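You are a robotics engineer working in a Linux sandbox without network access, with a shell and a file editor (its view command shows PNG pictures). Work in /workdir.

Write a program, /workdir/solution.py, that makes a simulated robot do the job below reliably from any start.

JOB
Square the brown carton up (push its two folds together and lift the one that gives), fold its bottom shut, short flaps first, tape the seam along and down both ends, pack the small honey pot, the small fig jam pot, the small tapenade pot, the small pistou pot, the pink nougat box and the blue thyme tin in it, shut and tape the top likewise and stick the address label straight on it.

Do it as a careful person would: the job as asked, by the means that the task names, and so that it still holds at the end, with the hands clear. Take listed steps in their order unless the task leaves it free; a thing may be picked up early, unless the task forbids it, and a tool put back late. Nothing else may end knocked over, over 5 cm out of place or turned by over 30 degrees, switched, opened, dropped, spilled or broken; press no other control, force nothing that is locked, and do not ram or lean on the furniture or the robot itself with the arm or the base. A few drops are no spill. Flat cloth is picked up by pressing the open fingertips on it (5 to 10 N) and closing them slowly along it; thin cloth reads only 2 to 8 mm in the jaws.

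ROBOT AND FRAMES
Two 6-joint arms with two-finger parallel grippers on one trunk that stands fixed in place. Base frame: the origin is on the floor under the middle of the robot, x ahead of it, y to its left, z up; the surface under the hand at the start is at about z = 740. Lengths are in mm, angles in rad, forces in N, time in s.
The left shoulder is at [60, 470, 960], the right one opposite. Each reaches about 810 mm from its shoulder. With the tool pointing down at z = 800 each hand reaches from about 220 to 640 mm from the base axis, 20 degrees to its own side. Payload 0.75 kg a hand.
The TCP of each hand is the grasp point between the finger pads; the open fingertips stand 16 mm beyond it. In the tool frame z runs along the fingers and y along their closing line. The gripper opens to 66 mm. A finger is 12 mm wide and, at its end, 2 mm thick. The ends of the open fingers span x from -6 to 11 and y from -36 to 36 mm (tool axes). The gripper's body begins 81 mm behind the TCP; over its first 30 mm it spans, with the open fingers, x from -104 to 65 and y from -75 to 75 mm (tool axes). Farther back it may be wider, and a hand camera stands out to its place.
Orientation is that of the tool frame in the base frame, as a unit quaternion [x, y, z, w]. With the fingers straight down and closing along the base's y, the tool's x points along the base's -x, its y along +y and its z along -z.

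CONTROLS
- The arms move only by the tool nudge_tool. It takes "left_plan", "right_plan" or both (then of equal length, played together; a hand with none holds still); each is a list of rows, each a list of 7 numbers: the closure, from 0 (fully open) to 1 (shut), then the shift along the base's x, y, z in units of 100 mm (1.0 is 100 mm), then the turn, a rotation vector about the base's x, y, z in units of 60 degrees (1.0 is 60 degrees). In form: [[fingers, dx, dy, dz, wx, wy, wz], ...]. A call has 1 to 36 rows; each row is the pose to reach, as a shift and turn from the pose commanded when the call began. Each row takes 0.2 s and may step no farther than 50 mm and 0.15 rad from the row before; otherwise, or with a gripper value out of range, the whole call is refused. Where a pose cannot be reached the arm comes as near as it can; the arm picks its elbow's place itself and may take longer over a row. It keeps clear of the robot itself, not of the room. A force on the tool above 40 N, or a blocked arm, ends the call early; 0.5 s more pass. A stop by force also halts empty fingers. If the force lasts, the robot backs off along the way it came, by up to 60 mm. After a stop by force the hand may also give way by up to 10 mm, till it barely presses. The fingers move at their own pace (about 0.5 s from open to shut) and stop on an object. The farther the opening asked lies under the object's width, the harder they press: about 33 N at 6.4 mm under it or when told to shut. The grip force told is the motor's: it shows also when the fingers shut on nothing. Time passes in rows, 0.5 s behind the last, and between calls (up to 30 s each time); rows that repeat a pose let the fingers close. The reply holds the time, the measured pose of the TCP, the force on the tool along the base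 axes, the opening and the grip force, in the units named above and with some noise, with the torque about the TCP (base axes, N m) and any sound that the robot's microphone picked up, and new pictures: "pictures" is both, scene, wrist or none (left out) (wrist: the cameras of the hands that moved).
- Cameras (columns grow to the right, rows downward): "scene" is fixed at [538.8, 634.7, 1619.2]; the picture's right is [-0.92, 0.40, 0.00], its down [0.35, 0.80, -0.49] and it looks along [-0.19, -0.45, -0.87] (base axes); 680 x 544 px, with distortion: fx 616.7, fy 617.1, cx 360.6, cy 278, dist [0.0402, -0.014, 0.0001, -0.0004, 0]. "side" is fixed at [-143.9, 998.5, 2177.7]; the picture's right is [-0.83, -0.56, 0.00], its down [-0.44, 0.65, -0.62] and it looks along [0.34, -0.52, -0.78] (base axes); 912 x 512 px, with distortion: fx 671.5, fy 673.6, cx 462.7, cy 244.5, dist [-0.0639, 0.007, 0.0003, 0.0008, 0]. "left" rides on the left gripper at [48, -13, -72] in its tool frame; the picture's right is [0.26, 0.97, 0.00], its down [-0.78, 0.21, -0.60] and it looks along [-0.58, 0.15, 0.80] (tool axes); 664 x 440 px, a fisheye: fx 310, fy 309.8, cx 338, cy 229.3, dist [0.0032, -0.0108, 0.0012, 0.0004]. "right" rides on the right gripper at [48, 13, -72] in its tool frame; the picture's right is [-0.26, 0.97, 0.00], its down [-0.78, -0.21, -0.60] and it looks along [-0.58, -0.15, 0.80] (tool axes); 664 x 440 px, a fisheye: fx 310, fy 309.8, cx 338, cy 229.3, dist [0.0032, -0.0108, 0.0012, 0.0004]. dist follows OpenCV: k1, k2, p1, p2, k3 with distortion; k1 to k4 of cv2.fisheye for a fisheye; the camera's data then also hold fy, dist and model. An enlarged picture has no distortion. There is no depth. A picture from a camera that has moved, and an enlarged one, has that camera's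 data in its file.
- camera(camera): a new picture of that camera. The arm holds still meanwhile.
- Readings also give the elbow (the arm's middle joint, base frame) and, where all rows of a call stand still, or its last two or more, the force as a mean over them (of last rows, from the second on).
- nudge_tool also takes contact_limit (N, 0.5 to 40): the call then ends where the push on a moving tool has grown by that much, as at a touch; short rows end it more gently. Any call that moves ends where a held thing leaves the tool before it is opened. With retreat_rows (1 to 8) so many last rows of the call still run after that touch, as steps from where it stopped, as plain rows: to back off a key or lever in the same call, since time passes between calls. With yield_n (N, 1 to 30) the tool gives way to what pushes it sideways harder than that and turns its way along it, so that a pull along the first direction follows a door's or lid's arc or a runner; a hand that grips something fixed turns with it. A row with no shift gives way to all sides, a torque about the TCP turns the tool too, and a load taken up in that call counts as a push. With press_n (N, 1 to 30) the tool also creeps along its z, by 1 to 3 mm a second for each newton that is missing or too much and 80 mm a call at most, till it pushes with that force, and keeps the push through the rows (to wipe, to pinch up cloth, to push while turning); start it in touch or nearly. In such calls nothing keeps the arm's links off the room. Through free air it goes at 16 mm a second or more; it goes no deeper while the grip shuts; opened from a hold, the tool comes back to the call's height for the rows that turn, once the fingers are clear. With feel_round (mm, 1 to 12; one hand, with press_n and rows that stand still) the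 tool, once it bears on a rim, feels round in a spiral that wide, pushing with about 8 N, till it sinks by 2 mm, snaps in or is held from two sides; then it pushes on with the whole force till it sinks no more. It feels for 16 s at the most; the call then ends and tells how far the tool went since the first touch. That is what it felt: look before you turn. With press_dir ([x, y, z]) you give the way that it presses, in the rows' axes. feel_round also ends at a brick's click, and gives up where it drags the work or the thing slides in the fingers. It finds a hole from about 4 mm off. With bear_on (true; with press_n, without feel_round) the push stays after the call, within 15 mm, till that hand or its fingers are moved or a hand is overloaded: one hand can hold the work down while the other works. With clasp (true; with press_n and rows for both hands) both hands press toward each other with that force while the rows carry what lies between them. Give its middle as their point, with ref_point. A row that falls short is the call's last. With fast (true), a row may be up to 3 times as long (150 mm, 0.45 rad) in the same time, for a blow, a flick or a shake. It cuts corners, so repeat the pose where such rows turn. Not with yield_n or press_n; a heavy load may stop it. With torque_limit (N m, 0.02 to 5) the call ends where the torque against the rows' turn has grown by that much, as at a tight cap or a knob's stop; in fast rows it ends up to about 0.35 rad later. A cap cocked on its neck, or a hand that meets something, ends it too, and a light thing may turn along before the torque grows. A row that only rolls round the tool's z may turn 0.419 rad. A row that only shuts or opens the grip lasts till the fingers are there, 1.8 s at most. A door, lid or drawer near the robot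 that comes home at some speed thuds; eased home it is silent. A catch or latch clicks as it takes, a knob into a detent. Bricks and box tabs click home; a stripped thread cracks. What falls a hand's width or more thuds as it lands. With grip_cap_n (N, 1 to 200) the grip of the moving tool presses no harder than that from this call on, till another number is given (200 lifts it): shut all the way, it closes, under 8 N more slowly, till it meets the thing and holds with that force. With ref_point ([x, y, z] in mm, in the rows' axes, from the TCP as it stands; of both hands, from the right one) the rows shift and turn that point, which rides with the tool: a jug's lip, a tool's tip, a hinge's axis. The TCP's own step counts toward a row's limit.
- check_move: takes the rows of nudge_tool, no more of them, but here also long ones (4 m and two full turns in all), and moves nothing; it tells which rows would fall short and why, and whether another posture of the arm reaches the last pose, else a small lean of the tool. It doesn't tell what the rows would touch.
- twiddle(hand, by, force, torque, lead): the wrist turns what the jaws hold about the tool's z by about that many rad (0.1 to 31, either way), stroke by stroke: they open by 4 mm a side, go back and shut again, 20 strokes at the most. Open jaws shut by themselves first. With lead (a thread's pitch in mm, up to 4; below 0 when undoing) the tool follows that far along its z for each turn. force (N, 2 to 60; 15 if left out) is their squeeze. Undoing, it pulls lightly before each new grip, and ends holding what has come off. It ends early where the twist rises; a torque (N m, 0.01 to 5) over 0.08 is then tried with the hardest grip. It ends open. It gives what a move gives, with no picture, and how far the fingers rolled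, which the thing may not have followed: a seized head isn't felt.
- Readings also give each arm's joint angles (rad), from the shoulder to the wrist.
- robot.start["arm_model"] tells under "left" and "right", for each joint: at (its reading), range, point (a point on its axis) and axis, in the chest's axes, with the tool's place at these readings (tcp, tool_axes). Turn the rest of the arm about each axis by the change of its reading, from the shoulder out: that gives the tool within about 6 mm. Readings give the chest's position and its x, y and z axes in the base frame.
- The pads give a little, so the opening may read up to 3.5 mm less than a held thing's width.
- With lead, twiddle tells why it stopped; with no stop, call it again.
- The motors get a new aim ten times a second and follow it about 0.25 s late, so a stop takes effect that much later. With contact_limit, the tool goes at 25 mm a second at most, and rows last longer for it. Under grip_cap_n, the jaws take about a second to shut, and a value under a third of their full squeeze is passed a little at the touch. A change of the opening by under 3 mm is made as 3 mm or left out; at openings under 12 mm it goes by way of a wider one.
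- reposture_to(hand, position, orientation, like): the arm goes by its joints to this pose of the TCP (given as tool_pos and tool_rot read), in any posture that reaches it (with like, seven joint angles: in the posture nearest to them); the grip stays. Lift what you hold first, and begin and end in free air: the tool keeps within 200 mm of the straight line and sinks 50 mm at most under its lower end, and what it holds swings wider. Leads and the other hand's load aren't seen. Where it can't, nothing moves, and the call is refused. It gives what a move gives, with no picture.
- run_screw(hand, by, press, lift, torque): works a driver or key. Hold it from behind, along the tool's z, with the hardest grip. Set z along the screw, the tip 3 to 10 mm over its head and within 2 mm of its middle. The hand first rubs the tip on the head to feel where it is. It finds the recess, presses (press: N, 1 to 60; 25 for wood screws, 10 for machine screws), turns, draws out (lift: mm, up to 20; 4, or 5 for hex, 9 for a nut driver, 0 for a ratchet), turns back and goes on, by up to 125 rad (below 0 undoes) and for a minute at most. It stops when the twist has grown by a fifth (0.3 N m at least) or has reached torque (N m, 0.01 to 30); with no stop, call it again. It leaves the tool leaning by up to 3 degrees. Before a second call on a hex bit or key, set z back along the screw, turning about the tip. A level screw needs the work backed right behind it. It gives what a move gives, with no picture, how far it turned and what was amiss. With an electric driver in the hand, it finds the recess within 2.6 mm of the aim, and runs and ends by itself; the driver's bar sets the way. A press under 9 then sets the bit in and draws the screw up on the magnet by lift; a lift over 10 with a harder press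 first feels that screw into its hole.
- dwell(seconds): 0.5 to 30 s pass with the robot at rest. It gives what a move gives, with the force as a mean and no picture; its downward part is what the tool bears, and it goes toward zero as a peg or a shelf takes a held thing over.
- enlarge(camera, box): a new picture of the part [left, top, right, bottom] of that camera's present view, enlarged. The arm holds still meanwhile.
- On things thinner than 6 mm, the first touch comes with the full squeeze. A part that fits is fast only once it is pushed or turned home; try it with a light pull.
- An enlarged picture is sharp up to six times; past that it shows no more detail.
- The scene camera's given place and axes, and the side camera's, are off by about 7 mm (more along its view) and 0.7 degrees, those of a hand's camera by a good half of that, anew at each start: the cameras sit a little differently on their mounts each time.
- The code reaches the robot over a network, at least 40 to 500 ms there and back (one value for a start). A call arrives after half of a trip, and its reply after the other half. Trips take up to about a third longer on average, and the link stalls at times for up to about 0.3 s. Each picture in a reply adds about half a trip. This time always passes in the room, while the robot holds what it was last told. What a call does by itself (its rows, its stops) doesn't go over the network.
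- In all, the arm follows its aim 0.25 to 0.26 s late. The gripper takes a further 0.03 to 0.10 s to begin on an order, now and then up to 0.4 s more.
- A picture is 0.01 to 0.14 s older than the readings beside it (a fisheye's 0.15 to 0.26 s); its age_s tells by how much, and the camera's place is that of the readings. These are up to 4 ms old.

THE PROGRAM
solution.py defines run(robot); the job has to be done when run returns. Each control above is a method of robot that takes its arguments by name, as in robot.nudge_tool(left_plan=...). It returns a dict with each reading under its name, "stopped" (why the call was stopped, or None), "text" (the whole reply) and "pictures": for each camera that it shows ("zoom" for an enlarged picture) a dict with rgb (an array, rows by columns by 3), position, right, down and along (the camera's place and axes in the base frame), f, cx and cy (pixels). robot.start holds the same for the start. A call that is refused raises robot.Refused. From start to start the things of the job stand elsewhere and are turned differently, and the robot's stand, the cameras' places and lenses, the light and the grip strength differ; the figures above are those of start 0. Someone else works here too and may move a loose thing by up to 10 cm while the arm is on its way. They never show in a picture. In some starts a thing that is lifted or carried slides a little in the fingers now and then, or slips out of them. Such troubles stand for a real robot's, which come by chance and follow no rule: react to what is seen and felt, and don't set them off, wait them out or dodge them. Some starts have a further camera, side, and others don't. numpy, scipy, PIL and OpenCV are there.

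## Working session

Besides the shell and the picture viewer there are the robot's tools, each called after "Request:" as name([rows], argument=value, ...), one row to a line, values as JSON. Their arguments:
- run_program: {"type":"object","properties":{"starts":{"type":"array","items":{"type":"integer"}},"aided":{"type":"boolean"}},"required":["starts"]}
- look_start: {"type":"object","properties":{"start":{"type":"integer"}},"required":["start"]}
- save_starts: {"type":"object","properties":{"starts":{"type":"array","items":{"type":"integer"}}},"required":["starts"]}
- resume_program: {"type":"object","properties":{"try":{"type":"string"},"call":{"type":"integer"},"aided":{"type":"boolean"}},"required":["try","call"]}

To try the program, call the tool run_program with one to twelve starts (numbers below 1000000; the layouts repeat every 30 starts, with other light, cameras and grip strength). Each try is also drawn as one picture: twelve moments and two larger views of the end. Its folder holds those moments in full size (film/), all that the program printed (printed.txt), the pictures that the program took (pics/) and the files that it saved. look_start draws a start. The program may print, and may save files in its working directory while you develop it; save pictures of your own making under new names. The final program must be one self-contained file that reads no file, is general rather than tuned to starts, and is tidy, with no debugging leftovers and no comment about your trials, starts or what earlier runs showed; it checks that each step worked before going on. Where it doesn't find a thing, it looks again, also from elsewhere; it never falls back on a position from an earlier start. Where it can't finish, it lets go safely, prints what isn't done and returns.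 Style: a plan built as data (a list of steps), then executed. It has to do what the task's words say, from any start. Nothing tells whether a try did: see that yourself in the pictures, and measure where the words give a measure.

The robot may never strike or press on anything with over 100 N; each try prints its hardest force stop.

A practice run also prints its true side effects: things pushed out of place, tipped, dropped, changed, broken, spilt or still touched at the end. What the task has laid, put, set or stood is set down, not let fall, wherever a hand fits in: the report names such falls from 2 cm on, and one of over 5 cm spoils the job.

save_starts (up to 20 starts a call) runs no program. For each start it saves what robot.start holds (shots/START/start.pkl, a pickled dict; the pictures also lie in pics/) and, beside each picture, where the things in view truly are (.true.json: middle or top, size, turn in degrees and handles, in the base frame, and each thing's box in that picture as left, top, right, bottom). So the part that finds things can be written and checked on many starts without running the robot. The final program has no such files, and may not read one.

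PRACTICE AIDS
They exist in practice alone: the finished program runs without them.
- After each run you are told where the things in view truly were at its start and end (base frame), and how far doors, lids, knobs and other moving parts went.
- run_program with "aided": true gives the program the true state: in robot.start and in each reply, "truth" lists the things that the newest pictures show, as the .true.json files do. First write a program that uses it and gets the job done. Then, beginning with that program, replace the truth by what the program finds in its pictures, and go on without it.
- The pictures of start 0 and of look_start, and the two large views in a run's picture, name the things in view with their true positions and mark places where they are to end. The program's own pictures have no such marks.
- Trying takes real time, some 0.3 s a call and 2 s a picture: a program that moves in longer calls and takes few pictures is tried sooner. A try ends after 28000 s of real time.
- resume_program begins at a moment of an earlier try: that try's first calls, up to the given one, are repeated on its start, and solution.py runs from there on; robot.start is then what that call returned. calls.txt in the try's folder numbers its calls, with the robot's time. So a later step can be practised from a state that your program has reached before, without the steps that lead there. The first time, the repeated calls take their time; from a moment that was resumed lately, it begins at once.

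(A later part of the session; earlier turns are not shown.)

```bash
cd /workdir && ls && wc -l lib/*.py && cat mk3.sh
```

```text
cal1.py
cal2.py
dev.py
dry.py
dry2.py
dry3.py
exp
fr1.py
fr2.py
fr3.py
gv.pkl
k.py
lay.py
lib
mk.sh
mk2.sh
mk3.sh
mont.py
mv.py
off.py
old
pics
pr.sh
runs
shots
solution.py
src
st.py
start0
t1.py
t10.py
t11.py
t12.py
t13.py
t14.py
t15.py
t16.py
t17.py
t18.py
t19.py
t2.py
t20.py
t21.py
t22.py
t23.py
t24.py
t25.py
t3.py
t30.py
t31.py
t32.py
t32_1.py
t32_3.py
t33.py
t34.py
t35.py
t36.py
t37.py
t38.py
t39.py
t4.py
t40.py
t41.py
t42.py
t43.py
t44.py
t45.py
t46.py
t47.py
t48.py
t49.py
t5.py
t50.py
t6.py
t7.py
t8.py
t9.py
tr.py
v
vv.py
   92 lib/a_geo.py
  194 lib/b_arm.py
  166 lib/c_rig.py
   90 lib/d_things.py
  172 lib/e_sight.py
  258 lib/e_view.py
  193 lib/f_eyes.py
  528 lib/g_job.py
   40 lib/h_plan.py
   10 lib/i_run.py
  132 lib/z_dev.py
 1875 total
#!/bin/bash
# mk3.sh LAST [run call start] : dev build into solution.py (extra overrides from exp/over.py)
cd /workdir; cat lib/[a-y]_*.py lib/z_dev.py > solution.py
python3 - "$1" "$2" "$3" "$4" >> solution.py <<'P'
import sys,pickle,glob
print('DRY=False; LAST=%s'%sys.argv[1])
if not sys.argv[2]: print('STATE=None')
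else:
    d=glob.glob('runs/%03d_start%s'%(int(sys.argv[2]),sys.argv[4]))[0]
    print('STATE=pickle.loads(%r)'%pickle.load(open(d+'/states.pkl','rb'))[int(sys.argv[3])])
P
[ -f exp/over.py ] && cat exp/over.py >> solution.py
true
```

```bash
cd /workdir && cat lib/g_job.py
```

```text
# ---------------------------------------------------------------- the work

class Job(Eyes):
    """The steps of the job. Each looks before it acts, and checks what it has done."""

    holding = False  # whether the left hand lies on the carton's flaps
    labelled = False  # whether the label has been brought to the carton

    def attempt(self, title, method, args):
        """Do a step. If it fails, take the hands back, look at the carton again and try anew. Tells whether it worked."""
        for again in range(4):
            try:
                if again:
                    self.recover()
                getattr(self, method)(**args)
                return True
            except Trouble as trouble:
                print(f'Could not {title}: {trouble}.')
        return False

    def recover(self):
        free = ['right'] if self.holding else HANDS
        for h in free:
            self.withdraw(h)
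        if self.carton and not self.holding:
            self.see_carton('left')

    def give_up(self):
        """Put the tape gun down if it is held, and take the hands away."""
        acts = [(self.put_gun, ())] * (self.arms['right'].load is not None) + [(self.withdraw, (h,)) for h in HANDS] + [(self.park, (HANDS,))]
        for act, args in acts:
            try:
                act(*args)
            except Trouble as trouble:
                print(f'While letting go: {trouble}.')

    def park(self, hands):
        for h in hands:
            self.travel(h, tip_at(vec(340, 340 * SIDE[h], 980), DOWN, 0))

    def pinch_flap(self, hand, pose):
        """Slide the half-open fingers over a flap's edge and shut them on it."""
        self.go(**{hand: (*pose[:2], .5)}, step=16)
        self.go(**{hand: (*pose[:2], 1)}, hold=2)
        if not 1 < self.arms[hand].gap < 6:
            raise Trouble(f'the {hand} hand missed the flap')

    # ------------------------------------------------------------ squaring

    def squaring(self, place, along, angle, press=0, bend=0, off=(0, 0), up=(0, 0)):
        """Both hands at the folds of the carton, which lay flat at this place and is open by an angle. The right one presses
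        toward the wall's foot and bends the creases; the left one holds against it and slides the carton toward the table's middle."""
        origin, axes = frame(place)
        slide = (SQUARED_Y - place[1]) * np.interp(angle, (20, 60), (0, 1))
        force = press * vec(0, cos(angle), -sin(angle)) + bend * vec(0, sin(angle), cos(angle))
        against = force[1] - .4 * force[2] * np.interp(angle, (15, 25, 60, 70, 86), (0, 1, 1, 0, -.5))
        left = vec(along, LONG + CARD * sin(angle) + off[0] + slide, 2.5 + up[0])
        right = vec(along, slide - LONG - 2 * WIDE * cos(angle) - off[1], CARD + 2 * WIDE * sin(angle) + up[1])
        tilts = np.interp(angle, (30, 60, 84), (17, 22, 28)), np.interp(angle, (10, 45, 87, 112), (14, 35, 40, 32))
        return {'left': tip_at(origin + axes @ left, axes @ rot(X, -tilts[0]) @ aim(-Z, -Y), 1, (9, 0, 16), axes @ (-max(against, 0) * Y)),
                'right': tip_at(origin + axes @ right, axes @ rot(X, tilts[1]) @ DOWN, 0, (0, -33, 16), axes @ force)}

    def squaring_ease(self, place, along):
        way = [self.squaring(place, along, 2, off=(7, 7))] + [self.squaring(place, along, a) for a in (12, 20, 32, 50, 86)]
        rim = box_skin(flat_boxes(place)[0], 15)
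        room = min(box_distance(rim, b).min() for b in self.obstacles(but=('table', 'carton')))
        return sum(self.ease(h, [w[h] for w in way], ['carton']) for h in HANDS) - max(0, .4 - room / 40) ** 2

    def slide_flat(self):
        """Slide the flat carton, by two fingertips on it, to where the hands get at both its folds."""
        options = [(vec(x, y, 0), along) for x in (360, 380, 400) for y in range(50, 160, 10) for along in (0, -25)]
        goal, self.along = max(options, key=lambda o: self.squaring_ease(*o) - abs(o[0] - (405, 90, 0)).sum() / 5000 + o[1] / 5000)
        for _ in range(4):
            place = self.see_flat()
            if (abs(place - goal) < (10, 6, 2.5)).all():
                return

            def tips(t, up=0, force=0):
                out = {}
                for h, y in (('left', 20), ('right', -220)):
                    a, b, p = (origin + axes @ vec(0, y, 12 + up) for origin, axes in map(frame, (place, goal, place + t * (goal - place))))
                    out[h] = tip_at(p, rot(X, -8 * SIDE[h]) @ DOWN, 1, force=force * (.4 * (t > 0) * (b - a) / max(norm(b - a), 5) - Z))
                return out

            for h in HANDS:
                self.travel(h, tips(0, 70)[h], tips(1)[h])
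            self.go(**tips(0), step=15)
            self.go(**tips(0, 0, 9))
            self.go(**{h: [tips(t, 0, 9)[h] for t in (.02, .25, .5, .75, 1)] for h in HANDS}, step=8)
            self.go(**{h: [tips(1)[h], tips(1, 70)[h]] for h in HANDS}, step=15)
            self.flat, self.things['carton'] = goal, flat_boxes(goal)
        raise Trouble('the flat carton does not slide into place')

    def square(self):
        """Push the two folds together, lift the right one, and bend the walls on past square so that they stay."""
        def hands(*state, **more):
            return self.squaring(self.flat, self.along, *state, **more)

        def opening(*angles):
            way = [hands(a, np.interp(a, (60, 86, 95, 102, 112, 125), (16, 25, 25, 15, 8, 3)), .089 * min(a, 62) + cos(a)) for a in angles]
            return {h: [w[h] for w in way] for h in HANDS}

        for h in HANDS:
            self.travel(h, hands(2, off=(7, 7), up=(60, 60))[h], *opening(12, 50, 86, 135)[h])
        self.go(**hands(2, off=(7, 7), up=(6, 5)), step=12)
        self.settle(*HANDS)
        self.go(**hands(2, off=(7, 7)), step=3)
        self.go(**hands(2), step=3)
        self.go(**hands(2, 16), hold=1)
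        self.go(**opening(7), step=3, hold=1)
        self.go(**opening(12, 20, 30), step=6)
        if abs(norm(self.arms['left'].tip((9, 0, 16)) - self.arms['right'].tip((0, -33, 16))) - 387) > 7:
            self.go(**hands(30))
            self.go(**{h: [hands(a)[h] for a in (20, 10, 4)] for h in HANDS}, step=10)
            self.go(**{h: [hands(4, off=(8, 8), up=(z, z))[h] for z in (0, 60)] for h in HANDS}, step=10)
            self.slide_flat()
            raise Trouble('the flat carton does not open')
        self.go(**opening(45, 60, 72, 86), step=8)
        self.go(left=hands(86, off=(14, 0), up=(3, 0))['left'], right=opening(94)['right'], step=5)
        self.go(left=[hands(86, off=(y, 0), up=(z, 0))['left'] for y, z in ((18, 45), (95, 150), (190, 230))])
        self.go(right=opening(102, 112, 125, 135.5)['right'], step=8)
        self.call('dwell', seconds=7)
        self.go(right=[hands(a, 0, bend, up=(0, up))['right'] for a, bend, up in ((130, 3, 1), (115, 1, 1), (100, 0, 2), (90, 0, 3), (78, 0, 4))], step=6)
        self.go(right=hands(76, off=(0, 20), up=(0, 50))['right'], step=12)
        self.expect(Carton((self.flat[0], SQUARED_Y), rot(Z, self.flat[2]) @ LYING))
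        if abs(self.see_carton('left').skew) > 18:
            raise Trouble('the carton does not stay square')

    # ------------------------------------------------------------ moving the carton

    def tip(self, place, axes, contact):
        """Clasp the carton by its sides, lift it a little, tip it by a quarter turn and set it down at a place."""
        start = self.carton
        if start.axes[:, 2] @ axes[:, 2] > .7:
            return
        across = np.round(start.axes.T @ Y * .7)
        half, before = abs(across @ vec(LONG, WIDE, 0)) + 1.5, start.axes @ across
        yaw = wrap(heading(axes @ across) - heading(before))
        turn = np.degrees(logm(rot(Z, -yaw) @ axes @ start.axes.T) @ before)
        down = -Z * np.sign(start.axes[2, 2] + axes[2, 2])

        def hands(t, up=0, out=0, force=0):
            carton = start.but(start.middle[:2] + t * (place - start.middle[:2]), rot(Z, yaw * t) @ rot(before, turn * t) @ start.axes)
            p, side, eye = carton.at(*contact) + up * Z, carton.axes @ across, carton.axes @ down
            lean = 11 * eye[2]
            return {'left': tip_at(p + (half + out) * side, aim(-cos(lean) * side - sin(lean) * eye, eye), 0, force=-force * side),
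                    'right': tip_at(p - (half + out) * side, aim(cos(11) * side - sin(11) * Z, -Z), 1, force=force * side)}

        way = [hands(0, 0, 0, 10)] + [hands(t, 15, 0, 10) for t in np.linspace(0, 1, 10)] + [hands(1, 0, 0, 10)]
        for h in HANDS:
            self.travel(h, hands(0, 15, 25)[h], *[w[h] for w in way])
        self.go(**hands(0, 0, 3), step=10)
        self.guesses = [start.but(place, axes)]
        self.go(**way[0])
        self.go(**way[1], step=12)
        self.go(**{h: [w[h] for w in way[2:]] for h in HANDS}, step=12, turn=5)
        self.go(**hands(1))
        self.go(**hands(1, 15, 25), step=10)
        self.expect(self.guesses.pop())
        self.see_carton('left')

    def other_end(self):
        """From here on, work on the end that is still open."""
        self.expect(Carton(self.carton.middle, self.carton.axes @ rot(Y, 180), lower=90))

    def swing(self, place):
        """Take the carton by a long flap and turn it till its seam runs away from the robot."""
        start = self.carton

        def hand(t, back=0, grip=1, up=0):
            carton = start.but(start.middle[:2] + t * (place - start.middle[:2]), rot(Z, (1 - t) * heading(start.axes[:, 0])))
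            crease, axes = carton.flap('left')
            R = carton.axes @ rot(Y, 15 - 37 * t) @ DOWN
            return tip_at(crease + 66 * axes[:, 1] - back * R[:, 2] + up * Z, R, grip)

        self.park(['right'])
        self.travel('left', hand(0, 55, .5), hand(.5), hand(1))
        self.pinch_flap('left', hand(0))
        self.go(left=[hand(t, up=2) for t in np.linspace(0, 1, 6)] + [hand(1)], step=12, turn=4)
        self.go(left=hand(1, 0, .6), hold=2)
        self.go(left=[hand(1, 42, .6), (hand(1, 42)[0] + vec(-20, 50, 10), None)])
        self.expect(start.but(place, EYE3))
        self.see_carton('left')

    def shove(self, hand, place):
        """Push the upright carton sideways to a place with the tips of an open hand."""
        start, s = self.carton, SIDE[hand]

        def at(t, out=0, up=0, force=0):
            axes = rot(Z, heading(start.axes[:, 0]) * max(0, 1 - 2 * t))
            p = np.r_[start.middle[:2] + t * (place - start.middle[:2]), start.middle[2]] + axes @ vec(0, s * (WIDE + CARD + out), 20 + up)
            return tip_at(p, axes @ aim(vec(0, -s * cos(30), -sin(30)), -Z), 0, (-2, 0, 16), -s * force * Y)

        self.park([OTHER[hand]])
        self.travel(hand, at(0, 25, 25), at(0), at(1))
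        self.go(**{hand: [at(0, 5)] + [at(t, force=2) for t in (.25, .5, 1)]}, step=10)
        self.go(**{hand: at(1, 25, 25)})
        self.expect(start.but(place, EYE3))
        self.see_carton(hand)

    # ------------------------------------------------------------ the flaps

    def fold_short(self, most, tilts, lean, aside):
        """Push both short flaps in at once, on past level, so that they stay well bent. The left hand takes the far one.
        Tilts, lean and aside give, over the flaps' angle, how each hand stands to get there."""
        carton = self.carton

        def hand(h, angle, off=3, up=65):
            name = 'far' if h == 'left' else 'near'
            crease, axes = carton.flap(name, angle)
            out, side = carton.wall(name)[1][:, 2], carton.axes[:, 1] * SIDE[h]
            tilt, over, along = (np.interp(angle, (0, 45, 80, most), row[h]) for row in (tilts, lean, aside))
            back = cos(tilt) * (cos(over) * Z + sin(over) * side) + sin(tilt) * out
            return tip_at(crease + up * axes[:, 1] + off * axes[:, 2] + along * side, aim(-back, -out), 1, (9 if angle < tilt + 45 else 4, 0, 16))

        def both(angles, *more):
            return {h: [hand(h, a, *more) for a in angles] for h in HANDS}

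        for h in HANDS:
            self.travel(h, hand(h, 0, 16, 105 if tilts[h][0] < 20 else 80), *both((0, 60, most))[h])
        self.go(**both([0], 14), step=10)
        self.go(**both(np.linspace(0, most, 10)), step=8, hold=1)
        rest = .58 * (most - 9)
        self.go(**both(np.linspace(most, rest - 12, 6)), step=10)
        self.go(**both([rest - 20], 25, 85))
        self.expect(carton.but(far=rest, near=rest, skew=0))
        seen = self.see_carton('left')
        if min(seen.flaps['far'], seen.flaps['near']) < 35:
            raise Trouble('the short flaps do not stay bent')

    def holder(self, x, y, z, force=0, along=0, grip=0):
        """The left hand lying low across the carton's end, its fingertips at this place above the creases."""
        axes = self.carton.axes
        return tip_at(self.carton.at(x, y, RIM + z), axes @ aim(-sin(60) * Y - cos(60) * Z, Z), grip, (0, 0, 16), axes @ vec(along, 0, -force))

    def fold_long(self, tilt, most, eye):
        """Hold the short flaps down, fold each long flap over them by its end, and leave the left hand lying on both."""
        carton = self.carton

        def presser(z):
            R = carton.axes @ rot(X, max(0, z - 50) * .3) @ aim(-Z, Y)
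            return tip_at(carton.at(0, -20 - max(0, z - 65) / 2, RIM + z), R, 0)

        def pinch(h, angle, back=0, grip=1):
            crease, axes = carton.flap(h, angle)
            R = carton.axes @ rot(X, angle * SIDE[h]) @ aim(sin(tilt) * X - cos(tilt) * Z, eye * Z)
            return tip_at(crease + 70 * axes[:, 1] - 78 * carton.axes[:, 0] - back * R[:, 2], R, grip)

        def fold(h):
            first = carton.flaps[h]
            self.travel(h, pinch(h, first, 65, .5), *[pinch(h, a) for a in (first, 40, most)])
            self.pinch_flap(h, pinch(h, first))
            self.go(**{h: [pinch(h, a) for a in np.linspace(first, most, 6)[1:]]}, step=10)

        def on_flap(angle, off=3):
            return self.holder(15, WIDE + 2 - 60 * sin(angle) + off * cos(angle), 60 * cos(angle) + off * sin(angle))

        self.travel('right', presser(120), presser(0))
        self.go(right=[presser(90), presser(65)])
        self.go(right=presser(-10), step=10)
        self.expect(carton.but(far=96, near=96))
        fold('left')
        rest = .58 * (most - 9)
        self.go(left=[pinch('left', most - 15), pinch('left', rest)], step=10)
        self.go(left=pinch('left', rest, 0, .6), hold=2)
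        self.go(left=pinch('left', rest, 65, .6))
        self.expect(self.carton.but(left=rest))
        self.travel('left', on_flap(rest, 50), on_flap(90))
        self.go(left=[on_flap(rest, 8)] + [on_flap(a) for a in np.linspace(rest, 90, 5)] + [self.holder(15, 37, 3, 6)], step=10)
        self.expect(self.carton.but(left=90))
        self.go(right=[presser(5), presser(65), presser(90), presser(120)])
        fold('right')
        height = 72 * cos(most) / sin(most) + 2
        self.go(left=[self.holder(15, 37, 3), self.holder(15, 35, height + 20), self.holder(15, -25, height + 16), self.holder(15, -25, height)], step=10)
        self.go(right=pinch('right', most, 0, .85), hold=2)
        self.go(right=[pinch('right', most, 38, .85), (pinch('right', most, 38)[0] + vec(-8, -25, 50), None)])
        self.hold_down()
        self.expect(carton.but(far=90, near=90, left=90, right=90))
        self.see_carton('right')
        self.holding = True

    def hold_down(self):
        self.go(left=[self.holder(15, -15, 3), self.holder(-10, -15, 3, 2), self.holder(-10, -15, 3, 10)], step=5, hold=1)

    # ------------------------------------------------------------ the tape

    def gun_pose(self, roll, pitch, yaw, up=0, aside=0):
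        """The right hand with the gun at its place on the table, rolled onto its belly and raised by its handle."""
        origin, axes = frame(self.gun)
        G = axes @ rot(Z, yaw) @ rot(Y, pitch) @ rot(X, roll)
        origin = origin + axes @ vec(-min(10, roll), aside, up - (GUN_RIM @ G.T)[:, 2].min())
        return origin + G @ GUN_HOLD, G @ GUN_GRIP

    def take_gun(self):
        arm = self.arms['right']
        if arm.load:
            self.put_gun()
        self.see_gun(self.gun, (110, 110, 25), 320)
        p, R = self.gun_pose(0, 0, 0)
        self.travel('right', (p + 90 * Z, R, .3), (p, R))
        self.go(right=(p + 55 * Z, R))
        self.settle('right')
        seen = place_gun(self.view('right'), self.gun, (12, 12, 4))
        if seen is None:
            raise Trouble('the tape gun is not where it was')
        self.gun = seen
        p, R = self.gun_pose(0, 0, 0)
        self.go(right=[(p + 30 * Z, R), (p, R)], step=12)
        self.go(right=(p, R, 1), hold=3, limits={'grip_cap_n': 200})
        if not 18 < arm.gap < 28:
            raise Trouble('the hand missed the tape gun')
        del self.things['gun']
        arm.cargo = (np.vstack([box_skin(b) for b in GUN_BOXES]) - GUN_HOLD) @ GUN_GRIP
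        self.go(right=[self.gun_pose(*r) for r in GUN_ROLL[1:]], step=10, turn=4)
        arm.load = .4, GUN_GRIP.T @ vec(85, 15, -3)
        self.go(right=self.gun_pose(75, 35, -14, 100), step=10)

    def put_gun(self):
        arm = self.arms['right']
        self.go(right=self.gun_pose(*GUN_ROLL[-1], 25), step=15)
        self.go(right=self.gun_pose(*GUN_ROLL[-1]), step=6)
        arm.unload()
        self.go(right=[self.gun_pose(*r) for r in GUN_ROLL[-2::-1]], step=10, turn=4)
        self.go(right=(None, None, .3), hold=2)
        self.shift('right', 90 * Z)
        self.things['gun'] = gun_boxes(self.gun)

    def tape(self, pitch):
        """Tape the seam and both ends, take the hands back, and see that the strip is there."""
        arm = self.arms['right']
        if not arm.load:
            raise Trouble('the tape gun is not in the hand')
        if not self.holding:
            self.travel('left', self.holder(15, -35, 95), self.holder(-10, -15, 3))
            self.go(left=self.holder(15, -25, 20), step=10)
            self.hold_down()
        self.holding = False
        try:
            self.roll_tape(pitch)
        finally:
            p, R = arm.pose()
            x = (p - R @ GUN_GRIP.T @ GUN_HOLD - self.carton.middle) @ self.carton.axes[:, 0]
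            out = self.carton.axes[:, 0] * (-25 if x < -LONG else 10 if x > LONG else 0)
            self.go(right=[(p + out + 7 * Z, R, None, NO_PUSH), (p + 1.8 * out + 87 * Z, R)], step=8)
            x, y, _ = (self.arms['left'].tip() - self.carton.middle) @ self.carton.axes
            self.go(left=[self.holder(x, y, 3), self.holder(x - 10, y + 40, 55)])
            self.go(right=[self.gun_pose(85, 40, -5, 200, 200), self.gun_pose(75, 35, -14, 100)], step=15)
        self.see_carton('left')
        for part, point, where in (('seam', (0, 0, RIM), (130, 60, 280)), ('near', (-LONG, 0, RIM - 25), (125, 30, 230)),
                                   ('far', (LONG, 0, RIM - 25), (68, 30, 220))):
            self.find(f'the tape ({part})', lambda view: is_taped(view, self.carton, part), 'left', self.carton.at(*point), *where)

    def roll_tape(self, pitch):
        """Roll a strip up the far end, along the seam and down the near end, and cut it there, while the left hand holds
        the flaps down. On the near end the gun stands at this pitch."""
        carton, top, end = self.carton, RIM + 2 + 12, LONG + CARD + 12
        off = np.zeros(3)

        def roller(x, z, pitch, along=0, down=0):
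            """The gun turns in the grip under load, and the hand turns on to make up for that."""
            G = carton.axes @ rot(Y, pitch) @ rot(X, 90)
            reach, force = -G @ GUN_HOLD, carton.axes @ vec(along, 0, -down)
            torque = np.cross(reach, force) / 1000
            moment = (torque + np.cross(G @ vec(85, 15, 0), 3.9 * Z) / 1000) @ G[:, 2]
            twist = np.sign(moment) * np.interp(abs(moment), (0, .5, .8, 1.1), (0, 1.5, 9.5, 14))
            y = np.interp(x, (-120, -95, 95, 120), (-18, -7, -7, -2))
            return carton.at(*off + (x, y, top + z)) - reach + off[2] * (-G[:, 0] - Z), G @ rot(Z, twist) @ GUN_GRIP, None, np.r_[force, torque]

        def press(axis, *state):
            """Press the roller on a face, and note how far from its expected place that is met."""
            self.go(right=[roller(*state[:3]), roller(*state)], step=5, turn=3)
            off[axis] += np.clip(self.lag('right', -GUN_HOLD @ GUN_GRIP) @ carton.axes[:, axis], -12, 12)
            self.go(right=roller(*state), step=5)

        x, y, _ = (self.arms['left'].tip() - carton.middle) @ carton.axes
        self.go(left=self.holder(x, y, 3, 19, 3))
        self.go(right=[roller(end + 28, 28, 70), roller(end + 10, -53, 92)], step=20, turn=4)
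        press(0, end, -53, 92, -LEG_PRESS)
        self.go(right=roller(end, -12, 92, -LEG_PRESS), step=5)
        off[:] = 0, 0, 5
        self.go(right=[roller(end - 8, -17, 96), roller(end - 8, 14, 100), roller(end - 24, 14, 100)], step=6, turn=3)
        press(2, end - 24, 0, 100, 0, 8)
        self.go(right=roller(60, 0, 100, -1, 8), step=6)
        self.go(left=[self.holder(x, y, 10), self.holder(x, 10, 14), self.holder(0, 58, 14), self.holder(0, 58, 3, 14)], step=8)
        self.go(right=roller(-96, 0, 100, -1, 8), step=8)
        self.go(right=[roller(-96, 1, 100), roller(-97, 3, 70), roller(-97, 3, pitch)], left=self.holder(0, 58, 3, 20, -3), step=10, turn=5)
        self.go(right=[roller(-112, 3, pitch), roller(-end - 6, -9, pitch), roller(-end - 6, -23, pitch)], step=5)
        press(0, -end, -23, pitch, LEG_PRESS, 1)
        self.go(right=roller(-end, -55, pitch, LEG_PRESS, 1), step=5)
        self.go(right=[roller(-end, -55, 48, 5), roller(-end - 2, -55, 56, 4), roller(-end - 5, -55, 64, 4)], step=8, turn=4)

    # ------------------------------------------------------------ the goods

    def pack(self, name, spot, grips):
        """Set one of the goods on a spot of the carton's floor. Grips are the ways the hand can stand there: yaw, pitch, lean."""
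        end, span = self.carton.at(*spot, CARD / 2 - SHORT_RIM), 120 if name in self.packed else 30
        if name not in self.packed:
            self.fetch(name, end, grips)
        self.packed[name] = self.find(f'the packed {name}', lambda view: place_good(view, name, end, span, end[2]), 'left', self.carton.middle, 110, 82, 300)

    def fetch(self, name, end, grips):
        arm, carton, size = self.arms['left'], self.carton, GOODS[name]
        hold = vec(0 if size is POT else 14, 0, size[2] - 18)

        def closure(spare):
            return max(0, 1 - (size[1] + spare) / 66)

        def hand(p, axes, grip, up=0, closed=None):
            return tip_at(p + axes @ hold + up * Z, axes @ grip, closed)

        def way(place, turn, grip):
            start, axes = frame((*place[:2], place[2] + turn), BOARD)
            back, clear = wrap(heading(carton.axes[:, 0]) - place[2] - turn), (start[1] - carton.middle[1] - 195) / (start[1] - end[1])
            return [hand(start, axes, grip, up, closed) for up, closed in ((60, closure(17)), (40, None), (0, None), (60, None))] + [
                hand(start + t * (end - start), rot(Z, back * t) @ axes, grip, 205) for t in np.linspace(np.clip(clear, 0, .5), 1, 4)]

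        place = self.see_good(name, self.goods[name], 300)
        options = [(turn, rot(Z, yaw) @ aim(-Z, X) @ rot(Y, pitch) @ rot(X, lean), k) for k, (yaw, pitch, lean) in enumerate(grips)
                   for turn in range(0, 360, 20 if size is POT else 180)]
        turn, grip, _ = max(options, key=lambda o: self.ease('left', way(place, *o[:2]), [name, 'board']) - abs(wrap(place[2] + o[0])) / 20000 - .03 * o[2])
        above, hover, *rest = way(place, turn, grip)
        self.travel('left', above, *rest, hand(end, carton.axes, grip))
        self.go(left=hover, step=15)
        self.settle('left')
        seen = place_good(self.view('left'), name, place, 12, BOARD)
        if seen is None or abs(wrap(seen[2] - place[2], 180)) > 12:
            raise Trouble(f'the {name} is not where it was')
        place = vec(*seen[:2], place[2] + wrap(seen[2] - place[2], 180))
        _, hover, down, *carry = way(place, turn, grip)
        self.go(left=[hover, down], step=8)
        if self.lag('left')[2] > 7:
            raise Trouble(f'the fingers did not get round the {name}')
        self.go(left=(None, None, 1), hold=5, limits={'grip_cap_n': 12})
        if abs(arm.gap - size[1] + 2) > 6:
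            self.go(left=(None, None, closure(17)), hold=2, limits={'grip_cap_n': 200})
            raise Trouble(f'the hand missed the {name}')
        del self.things[name]
        arm.cargo, arm.load = (box_skin(good_box(name, place), 15) - down[0]) @ down[1], (.1, 16 * Z)
        inside = (arm.skin(arm.follow([*carry, hand(end, carton.axes, grip)], arm.q)[-1:], size[1] + 8)[0] - carton.middle) @ carton.axes
        inside = inside[inside[:, 2] < RIM + FLAP]
        middle = end - carton.axes @ ((inside.min(0) + inside.max(0)) / 2 * [1, 1, 0])
        try:
            self.go(left=[*carry, hand(middle, carton.axes, grip, 205)])
            self.settle('left')
            self.go(left=[hand(p, carton.axes, grip, up) for p, up in ((middle, 56), (end, 50), (end, 10))], step=12)
            self.go(left=hand(end, carton.axes, grip, -5), step=4)
            if self.lag('left')[2] > 16:
                raise Trouble(f'the {name} does not reach the floor of the carton')
        except Trouble:
            here = arm.pose()[0]
            if arm.load:
                back = carry[:1] + [w for w in carry[1:] if norm((w[0] - down[0])[:2]) < norm((here - down[0])[:2])]
                self.go(left=[(vec(*here[:2], back[-1][0][2]), None), *back[::-1], down], step=15)
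            elif abs(here[1] - carton.middle[1]) < WIDE:
                self.packed[name] = end
            arm.unload()
            self.go(left=(None, None, closure(12)), hold=3, limits={'grip_cap_n': 200})
            raise
        arm.unload()
        self.packed[name] = end
        self.go(left=hand(end, carton.axes, grip, -3, closure(9)), hold=3)
        self.go(left=[hand(p, carton.axes, grip, up) for p, up in ((end, 40), (middle, 56), (middle, 205))], step=15, limits={'grip_cap_n': 200})

    # ------------------------------------------------------------ the label

    def wiper(self, x, y, z, force=0):
        return self.holder(x, LABEL_ASIDE + y, 3 + z, force, grip=.6)

    def see_label(self, x, z, span):
        """How far the label is off the place x along the carton and z above it, as the left hand's camera sees it."""
        p, turn = self.carton.at(x, LABEL_ASIDE, RIM + 2 + z), heading(self.carton.axes[:, 0])
        place = vec(*p[:2], turn)
        return self.find('the label', lambda view: place_label(view, place, span, p[2]), 'left', p, 130, 70, 260) - place

    def lay_label(self):
        """Take the label by its free end, lay it along the seam on one flap and press its other end on."""
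        self.label = self.find('the label', lambda view: place_label(view, self.label, (110, 110, 25)), 'right', vec(*self.label[:2], LABEL_TOP), 160, 60, 240)
        origin, axes = frame(self.label, LABEL_TOP)
        self.things['feeder'], off = feeder_boxes(self.label), np.zeros(3)

        def pinch(x, z, tilt, grip=None):
            return tip_at(origin + axes @ vec(x - LABEL_HALF[0] + 13, 0, z), axes @ aim(cos(tilt) * X - sin(tilt) * Z, Y), grip)

        def lay(x, z, tilt):
            turn = rot(Z, -off[2])
            middle = self.carton.at(0, LABEL_ASIDE, RIM + 2 + z) - turn @ vec(*off[:2], 0)
            return tip_at(middle + turn @ self.carton.axes[:, 0] * x, turn @ self.carton.axes @ aim(cos(tilt) * X - sin(tilt) * Z, Y), None)

        self.travel('right', pinch(-45, 12, 15, .6), pinch(0, 0, 15), lay(-38, 70, 5), lay(-42, 6, 22))
        self.go(right=pinch(-25, 3, 15))
        self.settle('right')
        self.go(right=pinch(0, 0, 15), step=8)
        self.go(right=(None, None, 1), hold=3)
        self.go(right=[pinch(-4, 8, 10), pinch(-15, 30, 5)], step=5)
        self.go(right=[pinch(-40, 90, 5), lay(-38, 70, 5)], step=15)
        self.settle('right')
        try:
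            off[:] = self.see_label(4, 66, (25, 25, 27))
        except Trouble:
            self.go(right=[pinch(-40, 90, 5), pinch(-15, 30, 5), pinch(0, 2, 15), pinch(0, 2, 15, .6), pinch(-45, 12, 15)], step=10)
            raise
        self.labelled, self.things['label'] = True, [box((-60, -50, 0), (60, 50, 70), self.carton.at(0, LABEL_ASIDE, RIM), self.carton.axes)]
        self.travel('left', self.wiper(27, 120, 70), self.wiper(27, 0, 0))
        del self.things['label']
        self.go(right=lay(-38, 42, 5), step=10)
        self.go(right=[lay(-38, 25, 5), lay(-41, 14, 14), lay(-42, 6, 22)], step=4, turn=3)
        self.go(left=[self.wiper(27, 0, 30), self.wiper(27, 0, 0), self.wiper(27, 0, 0, 8)], step=10)
        self.go(left=self.wiper(12, 0, 0, 8), step=5)
        self.go(right=(None, None, .85), hold=2)
        self.go(right=[lay(-70, 6, 22), lay(-100, 25, 22)], step=5)
        self.go(right=lay(-110, 80, 22))

    def stick_label(self):
        """Lay the label on, wipe it down from end to end, and see that it is straight."""
        if self.labelled:
            self.travel('left', self.wiper(12, 0, 50), self.wiper(12, 0, 0))
            self.go(left=[self.wiper(12, 0, 0), self.wiper(12, 0, 0, 8)], step=10)
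        else:
            self.lay_label()
        self.go(left=[self.wiper(-34, 0, 0, 8), self.wiper(34, 0, 0, 8)], step=8)
        self.go(left=[self.wiper(34, 0, 0), self.wiper(34, 0, 20), self.wiper(20, 130, 90)])
        if abs(self.see_label(0, 0, (40, 40, 27))[2]) > 8:
            raise Trouble('the label is not straight')


SQUARED_Y, LEG_PRESS, LABEL_ASIDE = -14, 5.6, 38
GUN_ROLL = [(0, 0, 0), (8, 3, 0), (16, 6, 0), (30, 10, -3), (45, 15, -6), (60, 22, -10), (70, 30, -14)]
```

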